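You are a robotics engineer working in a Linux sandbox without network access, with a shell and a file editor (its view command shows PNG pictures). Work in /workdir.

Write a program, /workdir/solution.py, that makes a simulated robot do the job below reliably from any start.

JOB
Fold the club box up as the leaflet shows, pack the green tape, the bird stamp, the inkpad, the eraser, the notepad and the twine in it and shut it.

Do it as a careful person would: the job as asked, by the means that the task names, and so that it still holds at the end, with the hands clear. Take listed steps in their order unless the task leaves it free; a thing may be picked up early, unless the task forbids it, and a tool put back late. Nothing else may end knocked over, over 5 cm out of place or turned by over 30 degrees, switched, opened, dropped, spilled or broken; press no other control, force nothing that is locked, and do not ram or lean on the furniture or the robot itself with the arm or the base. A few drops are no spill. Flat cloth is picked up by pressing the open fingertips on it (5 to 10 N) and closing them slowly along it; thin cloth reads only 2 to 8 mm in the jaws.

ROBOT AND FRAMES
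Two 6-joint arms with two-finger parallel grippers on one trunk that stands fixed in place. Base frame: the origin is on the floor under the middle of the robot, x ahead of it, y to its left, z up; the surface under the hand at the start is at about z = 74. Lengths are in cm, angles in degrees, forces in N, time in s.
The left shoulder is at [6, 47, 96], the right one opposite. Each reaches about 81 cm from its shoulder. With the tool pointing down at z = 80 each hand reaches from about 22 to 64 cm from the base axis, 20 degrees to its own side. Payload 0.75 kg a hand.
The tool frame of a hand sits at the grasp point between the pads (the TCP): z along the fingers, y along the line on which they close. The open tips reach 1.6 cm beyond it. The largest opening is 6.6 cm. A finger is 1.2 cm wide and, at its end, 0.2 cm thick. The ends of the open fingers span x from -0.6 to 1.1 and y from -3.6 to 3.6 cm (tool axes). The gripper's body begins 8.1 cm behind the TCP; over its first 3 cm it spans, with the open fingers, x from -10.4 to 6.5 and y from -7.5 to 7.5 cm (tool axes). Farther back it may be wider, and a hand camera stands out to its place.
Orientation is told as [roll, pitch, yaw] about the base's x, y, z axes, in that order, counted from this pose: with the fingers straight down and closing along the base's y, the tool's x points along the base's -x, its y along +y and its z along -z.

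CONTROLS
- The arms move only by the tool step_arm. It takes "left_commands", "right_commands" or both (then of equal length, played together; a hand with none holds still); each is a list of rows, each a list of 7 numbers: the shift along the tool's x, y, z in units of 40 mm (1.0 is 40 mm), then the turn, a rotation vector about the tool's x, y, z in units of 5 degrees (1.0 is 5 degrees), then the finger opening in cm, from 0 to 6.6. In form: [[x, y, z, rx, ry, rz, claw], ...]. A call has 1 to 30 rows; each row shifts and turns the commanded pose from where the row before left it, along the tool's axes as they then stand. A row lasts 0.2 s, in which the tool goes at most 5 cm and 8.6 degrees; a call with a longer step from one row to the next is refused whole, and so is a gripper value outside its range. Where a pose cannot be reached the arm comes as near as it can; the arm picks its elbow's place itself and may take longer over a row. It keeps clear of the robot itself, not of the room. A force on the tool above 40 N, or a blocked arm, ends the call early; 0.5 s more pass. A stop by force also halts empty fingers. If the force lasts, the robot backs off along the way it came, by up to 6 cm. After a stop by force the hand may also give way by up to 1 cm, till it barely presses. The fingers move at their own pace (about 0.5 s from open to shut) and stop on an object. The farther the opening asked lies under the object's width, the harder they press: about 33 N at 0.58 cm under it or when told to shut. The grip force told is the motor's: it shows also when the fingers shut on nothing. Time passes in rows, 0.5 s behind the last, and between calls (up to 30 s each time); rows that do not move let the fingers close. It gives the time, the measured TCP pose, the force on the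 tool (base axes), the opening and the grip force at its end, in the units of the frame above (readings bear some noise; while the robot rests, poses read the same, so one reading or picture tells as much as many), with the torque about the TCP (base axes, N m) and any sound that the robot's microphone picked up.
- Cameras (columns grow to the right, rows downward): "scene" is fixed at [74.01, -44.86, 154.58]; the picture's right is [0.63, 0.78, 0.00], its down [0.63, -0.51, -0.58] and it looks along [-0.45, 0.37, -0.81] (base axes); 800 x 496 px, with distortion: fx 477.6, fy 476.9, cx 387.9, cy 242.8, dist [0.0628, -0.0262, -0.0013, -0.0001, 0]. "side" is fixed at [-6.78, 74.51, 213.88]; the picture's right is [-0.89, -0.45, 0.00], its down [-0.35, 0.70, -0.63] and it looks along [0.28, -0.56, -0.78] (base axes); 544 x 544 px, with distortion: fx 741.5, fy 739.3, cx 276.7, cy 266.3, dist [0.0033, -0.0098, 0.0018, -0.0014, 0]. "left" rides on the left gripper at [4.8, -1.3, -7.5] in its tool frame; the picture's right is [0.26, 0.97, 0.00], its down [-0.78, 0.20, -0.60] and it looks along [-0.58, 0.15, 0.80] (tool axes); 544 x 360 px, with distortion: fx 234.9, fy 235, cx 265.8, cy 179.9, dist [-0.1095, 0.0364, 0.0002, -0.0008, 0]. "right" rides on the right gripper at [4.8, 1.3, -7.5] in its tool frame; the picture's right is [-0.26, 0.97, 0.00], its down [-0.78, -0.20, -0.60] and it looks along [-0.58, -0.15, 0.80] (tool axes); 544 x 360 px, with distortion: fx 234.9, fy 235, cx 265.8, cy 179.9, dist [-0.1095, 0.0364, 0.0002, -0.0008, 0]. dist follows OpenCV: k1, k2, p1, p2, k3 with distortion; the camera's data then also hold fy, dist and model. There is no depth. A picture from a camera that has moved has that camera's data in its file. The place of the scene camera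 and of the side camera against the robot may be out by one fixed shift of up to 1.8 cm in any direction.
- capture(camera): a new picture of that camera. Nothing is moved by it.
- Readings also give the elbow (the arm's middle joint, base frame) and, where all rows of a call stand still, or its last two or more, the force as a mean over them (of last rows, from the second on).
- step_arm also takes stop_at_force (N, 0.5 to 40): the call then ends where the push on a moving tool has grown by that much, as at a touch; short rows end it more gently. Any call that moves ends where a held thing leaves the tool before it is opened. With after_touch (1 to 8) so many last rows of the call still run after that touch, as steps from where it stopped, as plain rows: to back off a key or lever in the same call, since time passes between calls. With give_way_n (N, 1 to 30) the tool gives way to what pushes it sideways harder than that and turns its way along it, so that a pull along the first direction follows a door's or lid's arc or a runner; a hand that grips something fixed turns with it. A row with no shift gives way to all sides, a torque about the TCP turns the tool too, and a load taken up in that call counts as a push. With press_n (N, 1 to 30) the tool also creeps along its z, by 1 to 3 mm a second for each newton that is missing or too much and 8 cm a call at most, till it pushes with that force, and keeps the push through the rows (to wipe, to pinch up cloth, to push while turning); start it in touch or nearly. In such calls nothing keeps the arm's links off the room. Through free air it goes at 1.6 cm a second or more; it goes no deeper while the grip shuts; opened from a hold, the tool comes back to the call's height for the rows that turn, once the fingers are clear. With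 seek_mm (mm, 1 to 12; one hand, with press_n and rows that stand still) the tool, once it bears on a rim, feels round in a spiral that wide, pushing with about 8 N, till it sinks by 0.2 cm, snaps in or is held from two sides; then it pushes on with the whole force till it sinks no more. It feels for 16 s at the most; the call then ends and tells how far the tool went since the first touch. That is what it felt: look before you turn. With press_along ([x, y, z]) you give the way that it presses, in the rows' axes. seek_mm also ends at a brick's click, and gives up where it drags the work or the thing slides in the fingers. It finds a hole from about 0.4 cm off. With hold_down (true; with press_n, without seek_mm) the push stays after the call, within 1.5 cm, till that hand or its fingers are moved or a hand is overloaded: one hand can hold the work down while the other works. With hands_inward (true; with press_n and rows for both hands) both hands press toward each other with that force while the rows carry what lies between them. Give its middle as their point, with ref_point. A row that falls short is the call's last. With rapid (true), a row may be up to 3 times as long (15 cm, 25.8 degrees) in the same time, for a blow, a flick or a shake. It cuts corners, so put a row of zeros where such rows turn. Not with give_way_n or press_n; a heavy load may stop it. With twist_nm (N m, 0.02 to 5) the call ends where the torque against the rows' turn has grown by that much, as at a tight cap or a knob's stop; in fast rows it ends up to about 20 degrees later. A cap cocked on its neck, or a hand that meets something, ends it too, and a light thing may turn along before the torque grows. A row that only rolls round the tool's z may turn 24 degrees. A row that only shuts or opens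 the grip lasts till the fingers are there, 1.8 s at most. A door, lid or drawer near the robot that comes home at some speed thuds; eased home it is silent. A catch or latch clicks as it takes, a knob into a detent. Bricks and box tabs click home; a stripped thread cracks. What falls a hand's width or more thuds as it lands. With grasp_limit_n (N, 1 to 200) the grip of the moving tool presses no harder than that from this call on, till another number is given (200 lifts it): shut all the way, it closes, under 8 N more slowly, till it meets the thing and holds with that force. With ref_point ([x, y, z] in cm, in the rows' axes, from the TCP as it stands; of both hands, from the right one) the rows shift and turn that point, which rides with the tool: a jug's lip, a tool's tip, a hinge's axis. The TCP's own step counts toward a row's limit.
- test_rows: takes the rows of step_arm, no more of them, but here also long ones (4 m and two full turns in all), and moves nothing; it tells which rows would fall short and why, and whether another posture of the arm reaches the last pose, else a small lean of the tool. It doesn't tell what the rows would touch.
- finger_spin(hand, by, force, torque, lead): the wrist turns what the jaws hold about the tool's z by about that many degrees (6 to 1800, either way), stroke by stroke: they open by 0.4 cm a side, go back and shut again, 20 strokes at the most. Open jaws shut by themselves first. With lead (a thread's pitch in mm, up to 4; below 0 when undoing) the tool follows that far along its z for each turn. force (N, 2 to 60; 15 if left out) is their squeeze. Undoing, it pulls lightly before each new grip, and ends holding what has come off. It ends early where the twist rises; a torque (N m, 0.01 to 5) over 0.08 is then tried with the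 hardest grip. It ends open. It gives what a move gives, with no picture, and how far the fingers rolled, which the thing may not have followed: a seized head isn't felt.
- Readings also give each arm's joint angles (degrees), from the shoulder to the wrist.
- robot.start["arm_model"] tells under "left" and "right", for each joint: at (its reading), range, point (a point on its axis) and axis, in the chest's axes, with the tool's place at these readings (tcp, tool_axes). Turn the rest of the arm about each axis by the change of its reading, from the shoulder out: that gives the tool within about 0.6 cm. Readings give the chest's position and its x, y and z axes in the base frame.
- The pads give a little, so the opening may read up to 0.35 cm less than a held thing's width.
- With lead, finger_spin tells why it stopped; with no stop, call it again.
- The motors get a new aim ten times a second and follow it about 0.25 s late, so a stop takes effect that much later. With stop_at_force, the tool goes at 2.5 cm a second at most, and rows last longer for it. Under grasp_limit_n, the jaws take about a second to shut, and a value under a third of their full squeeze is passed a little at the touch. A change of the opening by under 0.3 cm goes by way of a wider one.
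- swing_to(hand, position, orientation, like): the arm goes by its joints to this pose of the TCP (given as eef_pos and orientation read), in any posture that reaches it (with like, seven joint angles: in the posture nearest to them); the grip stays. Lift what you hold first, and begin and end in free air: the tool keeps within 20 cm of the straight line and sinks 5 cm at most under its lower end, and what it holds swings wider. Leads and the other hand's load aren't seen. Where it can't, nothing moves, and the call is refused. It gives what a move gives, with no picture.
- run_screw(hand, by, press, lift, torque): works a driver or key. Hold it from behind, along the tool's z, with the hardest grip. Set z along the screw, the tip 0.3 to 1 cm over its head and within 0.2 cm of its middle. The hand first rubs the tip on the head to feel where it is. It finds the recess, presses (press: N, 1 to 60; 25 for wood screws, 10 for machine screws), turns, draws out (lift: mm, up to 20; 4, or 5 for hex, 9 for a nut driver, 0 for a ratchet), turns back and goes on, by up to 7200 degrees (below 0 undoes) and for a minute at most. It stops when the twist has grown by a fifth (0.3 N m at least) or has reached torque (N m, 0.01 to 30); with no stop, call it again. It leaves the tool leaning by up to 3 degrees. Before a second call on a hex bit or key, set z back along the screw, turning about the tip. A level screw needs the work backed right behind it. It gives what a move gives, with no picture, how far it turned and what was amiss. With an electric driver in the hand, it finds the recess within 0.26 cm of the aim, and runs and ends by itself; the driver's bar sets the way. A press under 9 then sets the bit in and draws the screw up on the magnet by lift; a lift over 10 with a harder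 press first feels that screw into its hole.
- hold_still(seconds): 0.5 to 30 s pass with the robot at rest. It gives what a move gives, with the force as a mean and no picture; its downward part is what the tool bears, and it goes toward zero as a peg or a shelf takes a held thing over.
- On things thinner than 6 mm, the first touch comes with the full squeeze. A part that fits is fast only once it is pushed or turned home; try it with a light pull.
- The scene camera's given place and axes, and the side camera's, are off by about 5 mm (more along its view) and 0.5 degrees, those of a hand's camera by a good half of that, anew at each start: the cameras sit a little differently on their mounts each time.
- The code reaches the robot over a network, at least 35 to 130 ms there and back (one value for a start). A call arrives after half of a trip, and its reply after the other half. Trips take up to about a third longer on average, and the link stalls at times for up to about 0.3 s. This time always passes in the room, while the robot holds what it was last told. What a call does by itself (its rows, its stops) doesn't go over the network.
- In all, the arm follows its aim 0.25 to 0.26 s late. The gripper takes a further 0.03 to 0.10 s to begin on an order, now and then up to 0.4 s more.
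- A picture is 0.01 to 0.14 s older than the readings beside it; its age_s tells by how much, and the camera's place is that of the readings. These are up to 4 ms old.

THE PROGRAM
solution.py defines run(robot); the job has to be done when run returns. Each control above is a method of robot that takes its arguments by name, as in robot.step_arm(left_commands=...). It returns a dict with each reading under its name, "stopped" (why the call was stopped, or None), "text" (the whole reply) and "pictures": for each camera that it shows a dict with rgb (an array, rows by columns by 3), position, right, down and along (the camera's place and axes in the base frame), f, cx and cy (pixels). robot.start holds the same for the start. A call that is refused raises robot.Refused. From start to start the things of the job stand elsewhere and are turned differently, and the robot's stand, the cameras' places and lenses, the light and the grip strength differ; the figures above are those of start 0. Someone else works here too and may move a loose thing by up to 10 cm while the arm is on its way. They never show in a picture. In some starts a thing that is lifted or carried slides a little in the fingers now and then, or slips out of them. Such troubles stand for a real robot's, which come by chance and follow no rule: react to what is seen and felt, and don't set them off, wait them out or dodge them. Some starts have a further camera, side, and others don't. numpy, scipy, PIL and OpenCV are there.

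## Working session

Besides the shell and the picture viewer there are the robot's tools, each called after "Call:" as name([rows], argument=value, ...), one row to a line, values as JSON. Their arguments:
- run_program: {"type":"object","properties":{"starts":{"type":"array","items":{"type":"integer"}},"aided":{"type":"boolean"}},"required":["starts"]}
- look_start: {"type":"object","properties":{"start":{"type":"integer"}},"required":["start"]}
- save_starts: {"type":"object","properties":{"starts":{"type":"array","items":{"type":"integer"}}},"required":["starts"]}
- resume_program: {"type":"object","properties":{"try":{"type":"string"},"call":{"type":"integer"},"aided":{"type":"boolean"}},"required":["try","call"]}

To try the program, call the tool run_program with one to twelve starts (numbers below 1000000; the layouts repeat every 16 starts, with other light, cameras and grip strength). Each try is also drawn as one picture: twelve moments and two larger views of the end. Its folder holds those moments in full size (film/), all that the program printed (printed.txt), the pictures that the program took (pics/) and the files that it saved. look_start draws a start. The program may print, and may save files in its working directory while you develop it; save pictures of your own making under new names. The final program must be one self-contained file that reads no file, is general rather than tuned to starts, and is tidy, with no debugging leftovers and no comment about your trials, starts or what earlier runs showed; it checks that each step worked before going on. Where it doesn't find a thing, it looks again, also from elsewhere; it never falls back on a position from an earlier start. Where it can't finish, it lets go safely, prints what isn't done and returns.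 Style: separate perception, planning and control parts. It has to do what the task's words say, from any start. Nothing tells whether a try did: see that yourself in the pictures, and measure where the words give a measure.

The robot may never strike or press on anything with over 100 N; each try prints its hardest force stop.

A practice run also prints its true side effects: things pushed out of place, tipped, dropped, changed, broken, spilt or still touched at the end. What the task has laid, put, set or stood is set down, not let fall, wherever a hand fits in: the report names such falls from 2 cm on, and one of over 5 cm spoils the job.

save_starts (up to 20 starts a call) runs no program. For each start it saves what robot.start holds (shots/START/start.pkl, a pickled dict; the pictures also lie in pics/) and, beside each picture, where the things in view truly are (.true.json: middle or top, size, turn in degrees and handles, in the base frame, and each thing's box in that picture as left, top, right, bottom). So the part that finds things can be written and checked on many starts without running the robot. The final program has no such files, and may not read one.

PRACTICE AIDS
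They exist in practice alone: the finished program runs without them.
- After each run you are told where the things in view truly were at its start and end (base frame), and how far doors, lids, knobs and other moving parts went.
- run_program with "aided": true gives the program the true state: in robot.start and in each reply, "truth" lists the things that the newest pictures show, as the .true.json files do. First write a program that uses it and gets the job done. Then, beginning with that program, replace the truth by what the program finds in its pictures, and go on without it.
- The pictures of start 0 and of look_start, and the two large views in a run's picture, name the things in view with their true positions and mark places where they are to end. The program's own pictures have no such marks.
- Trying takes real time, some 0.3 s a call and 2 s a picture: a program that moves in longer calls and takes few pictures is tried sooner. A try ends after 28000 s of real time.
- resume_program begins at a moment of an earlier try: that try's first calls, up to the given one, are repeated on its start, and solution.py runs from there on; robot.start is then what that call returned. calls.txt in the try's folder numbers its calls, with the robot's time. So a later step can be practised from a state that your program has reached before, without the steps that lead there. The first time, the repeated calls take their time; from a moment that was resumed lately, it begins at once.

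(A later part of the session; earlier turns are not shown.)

```bash
cd /workdir; wc -l lib/*.py; cat lib/motion.py
```

```text
   110 lib/card.py
    98 lib/dev.py
    50 lib/ex.py
   454 lib/fold.py
    79 lib/geo.py
   131 lib/job.py
    44 lib/kin.py
   211 lib/motion.py
   113 lib/pack.py
   269 lib/plan.py
    68 lib/rig.py
    75 lib/shape.py
   147 lib/things.py
   202 lib/vision.py
   113 lib/watch.py
   253 lib/world.py
  2417 total
import re
from plan import *

# ---------------------------------------------------------------------------------------------
# Control
# ---------------------------------------------------------------------------------------------


class Arm:
    """One arm's command, and how far each of its soft joints trails that command."""
    FRICTION = vec(0.18, 1.15, 0.55, 0.15, 0.35, 0.3)
    SAG = vec(-0.03, -0.5, 0.05, 0.3, -0.2, -0.1)
    STIFFNESS = vec(270, 530, 480, 140, 160, 30)      # N cm per degree
    push = load = None

    def __init__(self, hand, kinematics, reading):
        self.hand, self.kinematics = hand, kinematics
        self.grip = reading[hand + "_gripper_width"]
        self.lag = np.stack([self.SAG, self.FRICTION], 1)
        self.lag_covariance = np.array([np.diag([0.3, 0.25 * f]) ** 2 for f in self.FRICTION])
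        self.read(reading)
        self.aim = self.q.copy()
        self.sense = np.zeros(6)
        self.command = self.q + self.SAG * [0, 0.6, 0, 0, 0, 0]

    def read(self, reading):
        rough = np.array(reading[self.hand + "_joint angles"])[Kinematics.MOVING]
        exact = self.kinematics.solve(tool_pose(reading, self.hand), rough)
        self.q = rough if exact is None or np.abs(exact - rough).max() > 0.6 else exact
        self.width = reading[self.hand + "_gripper_width"]
        self.force = vec(*reading[self.hand + "_force"])

    def learn(self, before, settled):
        """Update the joints' sag and friction from a move through free air."""
        travel = np.abs(self.q - before)
        for i in range(6):
            self.lag_covariance[i, 0, 0] += (0.004 * travel.sum() * (0.2, 1, 1, 1.5, 1.5, 1)[i]) ** 2 + 0.01 ** 2
            if settled[i]:
                h, P = vec(1, self.sense[i]), self.lag_covariance[i]
                gain = P @ h / (h @ P @ h + 0.04 ** 2)
                self.lag[i] += gain * (self.command[i] - self.q[i] - h @ self.lag[i])
                self.lag_covariance[i] = P - np.outer(gain, h @ P)
        self.lag[:, 1] = np.clip(self.lag[:, 1], 0.4 * self.FRICTION, 1.8 * self.FRICTION)

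    def commands(self, aims):
        """Joint commands that make the soft joints follow these aims, and the run since each reversal."""
        commands, sense, run = [], self.sense.copy(), np.zeros(6)
        last = self.aim + (0 if self.load is None else self.load)
        for aim in aims:
            self.load = np.zeros(6)
            if self.push is not None:
                self.load = np.degrees(self.kinematics.jacobian(aim)[1][:3]).T @ self.push / self.STIFFNESS
            aim = aim + self.load
            step = aim - last
            new = np.where(np.abs(step) > 0.015, np.sign(step), sense)
            if not commands and np.abs((new - sense) * self.lag[:, 1]).max() > 0.2:
                commands.append(last + self.lag[:, 0] + 0.85 * new * self.lag[:, 1])
            run = np.where(new == sense, run, 0) + np.abs(step)
            sense, last = new, aim
            commands.append(aim + self.lag[:, 0] + sense * self.lag[:, 1])
        return commands, sense, run


class Mover:
    """Moves the fingertips along true poses, through step_arm."""
    ROW_SHIFT, ROW_TURN = 4.9, 8.4
    carrying, clicks = False, 0

    def __init__(self, robot, world, reading):
        self.robot, self.world, self.reading = robot, world, reading
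        self.arms = {h: Arm(h, world.kinematics[h], reading) for h in HANDS}

    def tip(self, hand):
        return self.world.tip(hand, self.arms[hand].q)

    def aimed(self, hand):
        return self.world.tip(hand, self.arms[hand].aim)

    def joint_path(self, hand, poses):
        q, path = self.arms[hand].aim, []
        for target in poses:
            q = self.world.joints_for(hand, target, q)
            if q is None:
                raise Trouble(f"the {hand} hand cannot reach {np.round(target[:3, 3], 1)}")
            path.append(q)
        return path

    def line(self, hand, targets, speed=15.0, spin=38.0):
        """Poses along straight lines through the targets, one for each row (speed in cm/s, spin in deg/s)."""
        poses, last = [], self.aimed(hand)
        for target in targets:
            distance, angle = gap(last, target)
            count = max(1, int(np.ceil(max(distance / speed, angle / spin) / 0.2 - 1e-6)))
            poses += [blend(last, target, (i + 1) / count) for i in range(count)]
            last = target
        return poses

    def follow(self, paths, grips=None, free=False, **options):
        """Play joint paths, given for one hand or both, together."""
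        grips = grips or {}
        plans = {}
        for hand, path in paths.items():
            arm = self.arms[hand]
            commands, sense, run = arm.commands(path)
            plans[hand] = (commands, sense, run, arm.q.copy())
        length = max(len(plan[0]) for plan in plans.values())
        tracks = {h: [self.arms[h].command] + plan[0] + [plan[0][-1]] * (length - len(plan[0])) for h, plan in plans.items()}
        openings = {}
        for hand in paths:
            given = list(np.atleast_1d(grips.get(hand, self.arms[hand].grip)))
            lead = len(plans[hand][0]) - len(paths[hand]) if len(given) > 1 else 0
            openings[hand] = (given[:1] * lead + given + given[-1:] * length)[:length]
        self._play(tracks, openings, options)
        for hand, (commands, sense, run, before) in plans.items():
            arm = self.arms[hand]
            arm.command, arm.aim, arm.sense, arm.grip = commands[-1], paths[hand][-1], sense, openings[hand][-1]
            if free:
                arm.learn(before, (run > 0.1) & (np.abs(arm.q - before) > 0.08))
                arm.aim = arm.q.copy()

    def _rows(self, tracks, openings):
        """The rows for step_arm, and for each the step of the tracks that it belongs to."""
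        poses = {h: [self.arms[h].kinematics.forward(q)[0] for q in track] for h, track in tracks.items()}
        rows, owners = {h: [] for h in tracks}, []
        for i in range(len(next(iter(openings.values())))):
            gaps = np.array([gap(p[i], p[i + 1]) for p in poses.values()])
            parts = max(1, int(np.ceil((gaps / [self.ROW_SHIFT, self.ROW_TURN]).max())))
            owners += [i] * parts
            for hand, p in poses.items():
                for k in range(parts):
                    step = inverse(blend(p[i], p[i + 1], k / parts)) @ blend(p[i], p[i + 1], (k + 1) / parts)
                    rows[hand].append([*map(float, step[:3, 3] / 4), *map(float, to_rotvec(step[:3, :3]) / 5),
                                       float(np.clip(openings[hand][i], SHUT, OPEN))])
        return rows, owners

    def _play(self, tracks, openings, options, retries=3):
        """Send the rows. Card that merely slips from between open jaws does not end the move."""
        rows, owners = self._rows(tracks, openings)
        for first in range(0, len(owners), 30):
            reply = self.robot.step_arm(**{h + "_commands": r[first:first + 30] for h, r in rows.items()}, **options)
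            self._take(reply)
            why = reply["stopped"] or next((key for key in reply if "out of reach" in key), None)
            if not why:
                continue
            for hand in tracks:
                arm = self.arms[hand]
                arm.command, arm.aim, arm.sense, arm.load = arm.q.copy(), arm.q.copy(), np.zeros(6), None
            row = re.search(r"row (\d+)", why)
            if "left the tool" not in why or not retries or self.carrying:
                raise Trouble(why)
            step = owners[min(len(owners) - 1, first + (int(row.group(1)) - 1 if row else 0))]
            return self._play({h: [self.arms[h].q] + track[step + 1:] for h, track in tracks.items()},
                              {h: o[step:] for h, o in openings.items()}, options, retries - 1)

    def move(self, hand, targets, grip=None, speed=15.0, spin=38.0, free=False, **options):
        targets = [targets] if np.ndim(targets) == 2 else targets
        path = self.joint_path(hand, self.line(hand, targets, speed, spin))
        self.follow({hand: path}, None if grip is None else {hand: grip}, free, **options)

    def swing(self, targets, grip=None):
        """Move one hand or both through free air, along straight lines in joint space."""
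        paths = {}
        for hand, target in targets.items():
            start = self.arms[hand].aim
            end = self.world.joints_for(hand, target, POSTURE[hand])
            if end is None:
                raise Trouble(f"the {hand} hand cannot reach {np.round(target[:3, 3], 1)}")
            distance, angle = gap(self.aimed(hand), target)
            count = int(max(distance / 3.5, angle / 7.5, np.abs(end - start).max() / 12)) + 2
            paths[hand] = list(np.linspace(start, end, count)[1:])
        self.follow(paths, None if grip is None else dict.fromkeys(paths, grip), True)

    def place(self, hand, targets, grip=None, speed=15.0, within=0.1):
        """Move through free air and correct till the fingertips are there."""
        self.move(hand, targets, grip, speed, free=True)
        target = targets if np.ndim(targets) == 2 else targets[-1]
        for _ in range(2):
            if gap(self.tip(hand), target)[0] > within:
                self.move(hand, target, free=True)

    def insist(self, hand, target, grip=None, within=0.15, force=22.0, speed=3.0):
        """Move against card, and aim beyond the pose by what the soft joints fall short."""
        beyond = target.copy()
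        for _ in range(4):
            self.move(hand, beyond, grip, speed)
            short = target[:3, 3] - self.tip(hand)[:3, 3]
            if np.linalg.norm(short) < within or np.linalg.norm(self.arms[hand].force) > force:
                break
            beyond[:3, 3] += short * min(1.0, 0.5 / np.linalg.norm(short))

    def press(self, hand, force, **options):
        """Push with this force from now on, through the give of the joints."""
        self.arms[hand].push = force
        self.follow({hand: [self.arms[hand].aim]}, **options)

    def wait(self, seconds):
        self._take(self.robot.hold_still(seconds=seconds))

    def _take(self, reading):
        self.reading = reading
        self.clicks += str(reading.get("heard")).count("click")
        for arm in self.arms.values():
            arm.read(reading)

    def set_grip(self, hand, opening, **options):
        self.follow({hand: [self.arms[hand].aim] * 2}, {hand: opening}, **options)

    def picture(self, camera):
        picture = Picture(camera, self.robot.capture(camera=camera)["pictures"][camera])
        self.world.attach(picture, self.arms[camera].q if camera in HANDS else None)
        return picture
```

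```bash
cd /workdir; cat lib/fold.py
```

```text
from pack import *

SET_SHARE = 0.6


def by_finger(point, R, opening, side):
    """The pose that puts the tip of the finger on this side of the tool's y at a point."""
    return pose(point, R) @ pose((0, -side * opening / 2, 0))


def axes(x, z):
    return np.stack([x, np.cross(z, x), z], 1)


def flat_grasp(point, heading, facing):
    """A pose that pinches the flat blank: fingers pointing along heading, tool y up (facing 1) or down."""
    along = turn(Z, heading) @ X
    return pose((*point, CARD / 2), axes(np.cross(facing * Z, along), along))


def set_angle(held):
    """The angle at which a crease comes to rest after it has been held at another."""
    return 0.635 * (held - 12)


def polar(radius, degrees):
    return vec(radius * np.cos(np.radians(degrees)), 0, radius * np.sin(np.radians(degrees)))


def steps(first, last, size):
    return np.linspace(first, last, int(np.ceil(abs(last - first) / size)) + 1)


class Folder:
    """The hand movements that fold the box."""

    def __init__(self, world, mover, watcher, planner):
        self.world, self.mover, self.watcher, self.planner = world, mover, watcher, planner

    def on_box(self, point, R):
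        return self.world.box @ pose(point, R)

    def travel(self, hand, target, grip=None, height=7.0):
        """Up, across and down to a pose."""
        start = self.mover.aimed(hand)
        if grip is not None and grip < self.mover.arms[hand].grip - 1:
            self.mover.set_grip(hand, grip)
        level = max(TABLE + height, min(start[2, 3], target[2, 3]))
        way = [pose((*T[:2, 3], max(level, T[2, 3])), T[:3, :3]) for T in (start, target)]
        self.mover.place(hand, [T for T, end in zip(way, (start, target)) if T[2, 3] > end[2, 3] + 0.2] + [target], grip)

    def rest(self, hand):
        self.mover.arms[hand].push = None
        start = self.mover.aimed(hand)
        if start[2, 3] < TABLE + 8:
            self.mover.move(hand, pose((*start[:2, 3], TABLE + 8), start[:3, :3]), free=True)
        self.mover.swing({hand: Watcher.REST[hand]}, OPEN)

    def rest_both(self):
        away = [hand for hand in HANDS if gap(self.mover.aimed(hand), Watcher.REST[hand])[0] > 2]
        for hand in sorted(away, key=lambda hand: -self.mover.aimed(hand)[2, 3]):
            self.rest(hand)

    def let_all_go(self):
        """Free the fingers from whatever they hold or press on."""
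        for hand, arm in self.mover.arms.items():
            arm.push, arm.aim = None, arm.q.copy()
            if self.mover.aimed(hand)[2, 3] < TABLE + 12:
                self.let_go(hand, min(OPEN, arm.width + 1.5))
        self.world.put(on_table(*self.world.box[:2, 3], yaw_of(self.world.box)))
        self.world.loosen(1.5, 6.0)

    def pin(self, hand, point, R, force=16.0, opening=SHUT, height=7.0, level=CARD):
        """Hold the card down on the table with the fingertips."""
        lowest = apply(pose(R=R), hand_points(opening))[:, 2].min()
        at = self.on_box((*point, level - lowest), R)
        self.travel(hand, pose(0.8 * Z) @ at, opening, height)
        self.mover.move(hand, at, speed=3)
        self.mover.press(hand, -force * Z)

    def slide(self, target):
        """Slide the flat blank to a pose, pressing on it with one hand, or with both where it is to turn."""
        world, mover = self.world, self.mover
        change = wrap(yaw_of(target) - yaw_of(world.box))
        if abs(change) > 3.5 and gap(world.box @ pose(BALANCE), target @ pose(BALANCE))[0] < 6:
            grips = {hand: (point, inward(hand, 20)) for hand, point in self.planner.turning_points(target).items()}
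        else:
            hand = "right" if world.box[1, 3] < 0 else "left"
            bearing = self.planner.bearing(hand, apply(world.box, BALANCE)[:2])
            grips, target = {hand: (BALANCE, aim(15, bearing, bearing))}, target @ about(BALANCE, Z, -change)
        mover.swing({hand: pose(apply(world.box, point) + 9 * Z, R) for hand, (point, R) in grips.items()})
        start = world.box
        self.watcher.look(cameras=grips)
        if gap(start, world.box)[0] > 2:
            return
        start = world.box
        for hand, (point, R) in grips.items():
            self.pin(hand, point[:2], start[:3, :3].T @ R, 9.0)
        beyond = target @ about(BALANCE, Z, 5.0 * np.sign(change) * (len(grips) - 1))
        distance, angle = gap(start, beyond)
        shares = np.linspace(0, 1, int(max(distance / 1.2, angle / 4)) + 2)[1:]
        boxes = [blend(start @ pose(BALANCE), beyond @ pose(BALANCE), t) @ pose(-BALANCE) for t in shares]
        held = {hand: apply(inverse(start), mover.aimed(hand)[:3, 3]) for hand in grips}
        mover.follow({hand: mover.joint_path(hand, [pose(apply(box, held[hand]), R) for box in boxes]) for hand, (_, R) in grips.items()})
        for hand in grips:
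            MARK(self, hand, "slid")
        world.put(target)
        world.loosen(1.0, 5.0)
        for hand in grips:
            mover.arms[hand].push = None
        mover.follow({hand: mover.joint_path(hand, mover.line(hand, [pose(9 * Z) @ mover.tip(hand)])) for hand in grips}, None, True)
        self.watcher.look(cameras=(*HANDS, "scene"))

    def pinch_up(self, hand, name, along, width, lean=0.0, squeeze=11.0, force=22.0, tilt=16.0):
        """Start a flat flap: one fingertip holds its parent down while the other lifts its edge."""
        mover, arm = self.mover, self.mover.arms[hand]
        crease = self.world.frames()[PANELS[name][0]] @ crease_frame(name) @ pose((0, along, 0))
        inner = -1 if crease[:3, 0] @ vec(-0.3, 1, 0) > 0 else 1

        def at(degrees, opening, x, lift=0.0):
            R = turn(-Y, degrees) @ turn(X, -toward * lean) @ turn(Z, 90 * inner) @ TOOL_DOWN
            return crease @ by_finger((x, 0, CARD / 2 + lift + 0.4 * np.sin(np.radians(lean))), R, opening, inner)
        toward = np.sign(crease[:3, 1] @ (self.world.kinematics[hand].shoulder - crease[:3, 3]))
        x = width + 0.35 - OPEN
        self.travel(hand, at(-2.2, OPEN, x, 0.8), OPEN)
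        mover.move(hand, at(-2.2, OPEN, x), speed=3)
        mover.press(hand, -force * Z)
        MARK(self, hand, "pressed")
        mover.follow({hand: [arm.aim] * 5}, {hand: SHUT}, grasp_limit_n=squeeze)
        MARK(self, hand, "squeezed")
        opening = arm.width
        x = apply(inverse(crease) @ mover.tip(hand), (0, inner * opening / 2, 0))[0]
        mover.move(hand, [at(a, opening - 0.15 * (a / 17) ** 2, x) for a in steps(0, tilt, 2.4)], spin=12)
        mover.wait(1.5)
        MARK(self, hand, "lifted")
        held = arm.width > opening - 0.5
        arm.push = None
        mover.move(hand, at(tilt, arm.width, x, 0.5))
        mover.move(hand, at(0, OPEN, x, 5), OPEN, free=True, grasp_limit_n=200)
        return held

    def pushed(self, hand, name, sides=(1, -1)):
        """The angle to which the fingers now push a panel, by the arm's readings."""
        arm = self.mover.arms[hand]
        T = inverse(self.world.frames()[PANELS[name][0]]) @ self.mover.tip(hand)
        return max(pushed_angle(name, apply(T, finger_points(arm.width, side)), 100) for side in sides)

    def sweep_way(self, hand, name, along, width, skew=0.0, lean=42.0, opening=4.0):
        """The poses in which a fingertip lies behind a flap, by the flap's angle.

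        With a skew, the finger comes in from the flap's end, which then lies at along."""
        crease = self.world.frames()[PANELS[name][0]] @ crease_frame(name) @ pose((0, along, 0))
        outward = turn(Z, skew) @ X
        R = crease[:3, :3] @ turn(Z, skew + 180) @ aim(lean, 0, 90 * SIDE[hand])

        def at(degrees, out=0.0, lift=0.0):
            inset = np.sin(np.radians(skew)) * np.interp(degrees, (5, 40), (1.3, 2.2))
            radius = width - (np.interp(degrees, (30, 90), (1.4, 1.0)) if skew else np.interp(degrees, (3, 30), (0.55, 0.8)))
            point = polar(radius, degrees) - inset * Y + out * outward + lift * Z
            point[2] += np.interp(degrees, (120, 170), (0, 0.3))
            return by_finger(apply(crease, point), R, opening, SIDE[hand])
        return at

    def slip_under(self, hand, at, out=1.25, opening=4.0):
        self.travel(hand, at(2, out + 0.45, 0.7), opening, 6)
        self.mover.move(hand, [at(2, out), at(2.4, 0.1)], speed=3)
        MARK(self, hand, "under")

    def sweep(self, hand, name, at, goal, first=2):
        """Fold a flap right over with the finger that lies under it, and hold it there."""
        mover = self.mover
        mover.move(hand, [at(a) for a in steps(first, goal, 9)[1:]], speed=4)
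        more = np.clip(goal - self.pushed(hand, name), 0, 6)
        MARK(self, hand, "over", self.pushed(hand, name))
        mover.move(hand, at(goal + more), speed=3)
        mover.wait(5)
        MARK(self, hand, "held", self.pushed(hand, name))
        mover.move(hand, [at(a) for a in steps(goal, 0.5 * goal, 12)[1:]] + [at(0.4 * goal, 2.0, 2.5)], speed=6)
        self.world.expect(name, set_angle(goal), 6)

    def fold_side(self, hand, goal):
        name = "side" + TAG[hand]
        if self.world.angles[name] < 5.5:
            self.pinch_up(hand, name, 0, 4.53)
            self.world.expect(name, 8, 4)
            self.watcher.look(name, cameras=(hand,))
        if self.world.angles[name] > 4:
            self.travel(hand, self.on_box((0, SIDE[hand] * 17, 7), inward(hand, 42)))
            self.pin_floor(OTHER[hand])
            way = self.sweep_way(hand, name, 0, 4.53)
            self.slip_under(hand, way)
            self.sweep(hand, name, way, goal)
            for ear in ("front ear", "back ear"):
                self.world.expect(ear + TAG[hand], -9, 5)

    def fold_ear(self, hand, end, goal=149.0, radius=3.5, height=2.3):
        """Pinch an ear from above, turn it right in about its crease, hold it and bring it back to square."""
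        mover, s = self.mover, SIDE[hand]
        name = ("front ear" if end < 0 else "back ear") + TAG[hand]
        angles = self.world.angles
        grasp = pose((end * (EAR_X + radius), s * (HALF_Y + height), CARD / 2), axes(-end * X, -s * Y))

        def at(degrees, back=0.0):
            return panel_frames(self.world.box, {**angles, name: degrees})[name] @ grasp @ pose((0, 0, -back))
        first, other = angles[name], OTHER[hand]
        self.pin(other, (11.5 if end < 0 else -9.5, -5 * s), inward(other, 32 if end < 0 else 25), 10)
        self.travel(hand, at(first, 3.5), 3.0, 9)
        mover.place(hand, at(first), speed=6)
        mover.set_grip(hand, SHUT)
        MARK(self, hand, "pinched")
        for part in np.array_split(steps(first, goal, 7.5)[1:], 3):
            mover.move(hand, [at(a) for a in part])
            MARK(self, hand, "turned", part[-1])
        mover.wait(5)
        MARK(self, hand, "held")
        mover.move(hand, [at(a) for a in steps(goal, SET_SHARE * goal, 7.5)[1:]])
        mover.set_grip(hand, 2.0)
        MARK(self, hand, "opened")
        mover.move(hand, at(SET_SHARE * goal, 5), free=True)
        self.world.expect(name, SET_SHARE * goal, 6)

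    def play(self, hand, keys, speed, **options):
        """Move through poses, each with its finger opening."""
        poses, openings, last = [], [], (self.mover.aimed(hand), self.mover.arms[hand].grip)
        for target, opening in keys:
            distance, angle = gap(last[0], target)
            count = int(np.ceil(max(distance / speed, angle / 35, abs(opening - last[1]) / 6, 0.01) / 0.2))
            for t in np.arange(1, count + 1) / count:
                poses.append(blend(last[0], target, t))
                openings.append(last[1] + t * (opening - last[1]))
            last = target, opening
        self.mover.follow({hand: self.mover.joint_path(hand, poses)}, {hand: openings}, **options)

    def pin_floor(self, hand, x=0.0, force=16.0):
        self.pin(hand, (x, 2.2 * SIDE[hand]), inward(hand, 28), force)

    def on_side(self, hand, x, height=2.3):
        """The pose that pinches the hand's own side wall from above."""
        s = SIDE[hand]
        return self.world.frames()["side" + TAG[hand]] @ pose((x, s * (HALF_Y + height), CARD / 2), axes(-X, -s * Y))

    def pinch(self, hand, grasp, opening=3.0, back=3.5, height=9.0):
        self.travel(hand, grasp @ pose((0, 0, -back)), opening, height)
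        self.mover.place(hand, grasp, speed=6)
        self.mover.set_grip(hand, SHUT)
        MARK(self, hand, "pinched")

    def let_go(self, hand, opening=2.0, back=5.0):
        self.mover.set_grip(hand, opening)
        self.mover.move(hand, self.mover.aimed(hand) @ pose((0, 0, -back)), free=True)

    def on_panel(self, name, grasp, box=None, **angles):
        """Where a pose, given in the flat blank, is carried by its panel."""
        return self.world.frames_at(self.world.box if box is None else box, {**self.world.angles, **angles})[name] @ grasp

    def raise_front(self, tip=33.0):
        """Tip the box up by a back ear, pinch the inner wall at its end, turn the front wall up and start its top."""
        mover, box = self.mover, self.world.box
        ear = flat_grasp((EAR_X + 3.4, HALF_Y + 2.2), -113, 1)
        wall = flat_grasp((-13.5, 7.4), -95, -1)
        boxes = [box @ about(vec(0, -HALF_Y - 0.2, 0), X, a) for a in steps(0, tip, 6)]

        def fold(*keys):
            for first, last in zip(keys, keys[1:]):
                count = int(abs(sum(last) - sum(first)) / 6) + 2
                way = [dict(zip(("front", "top", "inner"), key)) for key in np.linspace(first, last, count)[1:]]
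                mover.move("left", [self.on_panel("inner", wall, **angles) for angles in way])
                for name, angle in way[-1].items():
                    self.world.expect(name, angle, 7)
                MARK(self, "left", *last)
        self.pinch("right", self.on_panel("back ear+", ear))
        mover.move("right", [self.on_panel("back ear+", ear, b) for b in boxes], spin=20)
        self.world.put(boxes[-1])
        MARK(self, "right", "tipped")
        self.pinch("left", self.on_panel("inner", wall), 5.0, 4.5)
        fold([self.world.angles[name] for name in ("front", "top", "inner")], (45, 10, 10), (96, 12, 8), (96, 35, 3), (92, 62, 0))
        mover.wait(5)
        MARK(self, "left", "held")
        fold((92, 62, 0), (52, 30, 0))
        self.let_go("left", 3.0, 6.0)
        MARK(self, "left", "out")
        mover.move("right", [self.on_panel("back ear+", ear, b) for b in boxes[::-1]], spin=20)
        self.world.put(box)
        self.let_go("right")
        MARK(self, "right", "down")

    def roll_over(self, along=-5.0, lean=14):
        """Push the inner wall over the front ears and down, then press the double wall shut between the jaws."""
        def at(front, top, inner, off=0.0):
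            heading = front + top + inner
            radius = np.interp(heading, (200, 245), (3.3, 3.9))
            frame = panel_frames(np.eye(4), {"front": front, "top": top, "inner": inner})["inner"]
            point = apply(frame, (-HALF_X - WALL - WALL_TOP - radius, along, -off))
            point += (-0.3 * max(0, np.sin(np.radians(heading))), 0, 0.47 * np.sin(np.radians(lean)))
            opening = np.interp(heading, (120, 165), (0, 1)) * max(0, point[0] + 6.6)
            R = turn(-Y, np.interp(heading, (100, 160), (7, 0))) @ inward("right", lean, 90)
            return self.world.box @ by_finger(point, R, opening, -1), opening
        first = [self.world.angles[name] for name in ("front", "top", "inner")]
        self.pin("left", (8.5, 1.0), inward("left", 30), 18)
        self.travel("right", at(*first, 1.8)[0], SHUT, 12)
        keys = [(66, 42, 4, 0.3), (80, 58, 8), (84, 78, 12), (86, 88, 25), (87, 92, 40), (88, 94, 52), (89, 94, 62)]
        for key in [(*first, 0.6)] + [key for key in keys if sum(key) > sum(first)]:
            self.play("right", [at(*key)], 3.5 if len(key) > 3 else 3)
            MARK(self, "right", *key)
        self.mover.insist("right", *at(89, 94, 62), force=16)
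        MARK(self, "right", "low")
        self.rest("left")
        self.mover.set_grip("right", SHUT)
        self.mover.wait(1)
        MARK(self, "right", "shut")
        for name, angle in (("front", 89), ("top", 73), ("inner", 107)):
            self.world.expect(name, angle, 3)
        self.watcher.look(cameras=("left", "scene"), shift=0.9)

    def latch(self):
        """With the right hand round the double wall, press on its top till the tabs click into the floor."""
        mover, R = self.mover, inward("left", 32, -25)
        mover.set_grip("right", 1.0)
        self.travel("left", self.on_box((-5.25, 6, 5.8), R), SHUT, 10)
        mover.move("left", self.on_box((-5.25, 6, 4.95), R), speed=2)
        for force in (10, 17, 24):
            if mover.clicks < 2:
                mover.press("left", -force * Z)
                MARK(self, "left", "press", force)
        mover.set_grip("right", 2.5)
        self.rest("left")
        mover.move("right", mover.aimed("right") @ pose((0, 0, -7)), free=True)
        for name, angle in (("front", 90), ("top", 81), ("inner", 99), ("side+", 89), ("side-", 89), ("front ear+", 90), ("front ear-", 90)):
            self.world.expect(name, angle, 3)

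    def tray_grasp(self, hand, tipped):
        """A pinch on the hand's own side wall, with the tray tipped back about the back wall's crease."""
        point = apply(about(vec(HALF_X, 0, CARD / 2), Y, tipped), (0.3, SIDE[hand] * (HALF_Y + 0.05), 3.6))
        return self.on_box(point, turn(Y, 0.58 * tipped - 10) @ TOOL_DOWN) @ pose((0, 0, 0.7))

    def carry_tray(self, hand, target):
        """Slide the box along the table by the side wall that the hand holds."""
        self.world.put(target)
        self.mover.move(hand, self.tray_grasp(hand, 0), speed=6, spin=15)
        self.world.loosen(0.4, 3.0)
        MARK(self, hand, "carried")

    def shift_tray(self, target):
        self.pinch("right", self.tray_grasp("right", 0))
        self.carry_tray("right", target)
        self.let_go("right")

    def tip_tray(self, hand, first, last):
        self.mover.move(hand, [self.tray_grasp(hand, a) for a in steps(first, last, 6)[1:]], speed=5)
        MARK(self, hand, "tipped", last)

    def raise_back(self, goal=98.0):
        """Fold the back wall square to the floor, by standing the tray on it. The right hand keeps hold."""
        self.pin("left", (18.2, 3.0), aim(33, -94, 0), 22)
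        self.world.lying = "back"
        self.tip_tray("right", 0, 50)
        self.world.expect("back", 50, 5)
        self.tip_tray("right", 50, goal)
        self.world.expect("back", 90, 5)
        self.mover.wait(5)
        self.tip_tray("right", goal, 44)
        self.world.expect("back", 44, 7)

    def fold_flap(self, goal=140.0):
        """Lift the lid by tipping the tray, put a finger under its flap, pin the lid and fold the flap over."""
        grasp, box = self.tray_grasp("left", self.world.angles["back"]), self.world.box

        def lifted(degrees):
            return about(apply(box, (HALF_X, 0, 0)), box[:3, 1], -degrees) @ grasp
        way = self.sweep_way("right", "flap", -7.5, 3.7, -70)
        self.travel("right", way(2, 3.0, 6), 4.0)
        self.pinch("left", grasp, height=13)
        self.mover.move("left", [lifted(6), lifted(12)], speed=4, spin=15)
        MARK(self, "left", "lifted")
        self.slip_under("right", way, 2.4)
        self.mover.move("left", [lifted(6), lifted(1)], speed=4, spin=15)
        self.let_go("left", 3.0)
        MARK(self, "left", "off")
        self.pin("left", (14.2, 3.0), inward("left", 28), 22, height=13)
        MARK(self, "left", "pinned")
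        self.world.expect("flap", 14, 6)
        self.watcher.look("flap", cameras=(*HANDS, "scene"))
        self.sweep("right", "flap", self.sweep_way("right", "flap", -7.5, 3.7, -70), goal, 14)

    def fold_wing(self, hand, goal=151.0):
        name, along = "wing" + TAG[hand], -SIDE[hand] * 16.3
        self.pinch_up(hand, name, along, 3.76, 16)
        self.travel(hand, self.on_box((16, SIDE[hand] * 17, 7), inward(hand, 42)))
        self.pin(OTHER[hand], (14.5, -SIDE[hand] * 3.5), inward(OTHER[hand], 25))
        way = self.sweep_way(hand, name, along, 3.76)
        self.slip_under(hand, way)
        self.sweep(hand, name, way, goal)

    def set_down(self, hand):
        """Tip the tray forward onto its floor again, and keep hold of it."""
        first = self.world.angles["back"]
        self.pinch(hand, self.tray_grasp(hand, first))
        self.tip_tray(hand, first, -4)
        self.world.lying = "floor"
        self.world.expect("back", first, 8)

    def against(self, name, point, R, off=0.0, **angles):
        """The pose in which the shut fingers touch a panel's outer face, their tip behind a point of it."""
        frame = self.on_panel(name, np.eye(4), **angles)
        local = pose((*point, 0), frame[:3, :3].T @ self.world.box[:3, :3] @ R)
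        fingers = apply(local, np.vstack([finger_points(SHUT, side) for side in (1, -1)]))
        local[2, 3] -= fingers[inside(OUTLINES[name], fingers), 2].max() + off
        return frame @ local

    def on_lid(self, total, slant, opening=SHUT, flap=None, off=0.0):
        """The right hand's pose and opening with its rear fingertip on the lid, which has turned so far in all.

        The jaws' line slants against the lid. With a flap angle, the front finger folds the flap so far."""
        behind = np.interp(total, (70, 130), (3.2, 3.8))
        if flap is not None:
            opening = behind * np.sin(np.radians(flap)) / np.sin(np.radians(flap - slant))
        lid = panel_frames(np.eye(4), {"back": min(total, 90), "lid": max(total - 90, 0)})["lid"]
        R = turn(Y, 180 - total - slant) @ inward("right", np.interp(total, (45, 130, 143, 152), (50, 32, 30, 16)), 90)
        point = (HALF_X + WALL + LID + CARD / 2 - behind, np.interp(total, (70, 130), (-6.5, -1.0)), 0)
        local = by_finger(point, lid[:3, :3].T @ R, opening, -1)
        fingers = apply(local, np.vstack([finger_points(opening, side) for side in ((1, -1) if opening < 1 else (-1,))]))
        local[2, 3] -= fingers[inside(OUTLINES["lid"], fingers), 2].max() + off
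        return self.world.box @ lid @ local, opening

    def close_lid(self):
        mover, first, flap = self.mover, self.world.angles["back"], self.world.angles["flap"]

        def push(*keys):
            self.play("right", [self.on_lid(*key) for key in keys], 4)
            self.world.expect("back", min(keys[-1][0], 90), 5)
            self.world.expect("lid", max(keys[-1][0] - 90, 0), 5)
            MARK(self, "right", *keys[-1])
        self.pinch("left", self.on_box((-5.33, 7.3, 3.5), inward("left", 40, -90)), 2.6, 3.5)
        mover.press("left", -8 * Z)
        way = [(total, 180 - total - np.interp(total, (45, 90, 135), (14, 26, 48))) for total in steps(first, 136, 8)]
        self.travel("right", pose(4 * Z) @ self.on_lid(*way[0], off=1.5)[0], SHUT, 15)
        mover.place("right", self.on_lid(*way[0], off=1.0)[0], speed=6)
        MARK(self, "right", "ready")
        push(*way)
        push((137, -8, 3.0), (138, -8, 6.0))
        push((140, 14, 6.0), (142, 35, 6.0))
        push((144, 36, None, 98))
        mover.arms["left"].push = None
        self.let_go("left", 1.8, 6)
        MARK(self, "left", "off")
        self.rest("left")
        push((151, 36, None, 109))
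        push((157, 36, None, 112))
        push((162, 31, None, 113))
        push((166, 22, None, 112))
        push((170, 2, 4.2), (172, -4, 4.2))
        push((176, -2, 3.2))
        push((181, 0, 3.2))
        push((180, 0, 3.2, None, 4))
```

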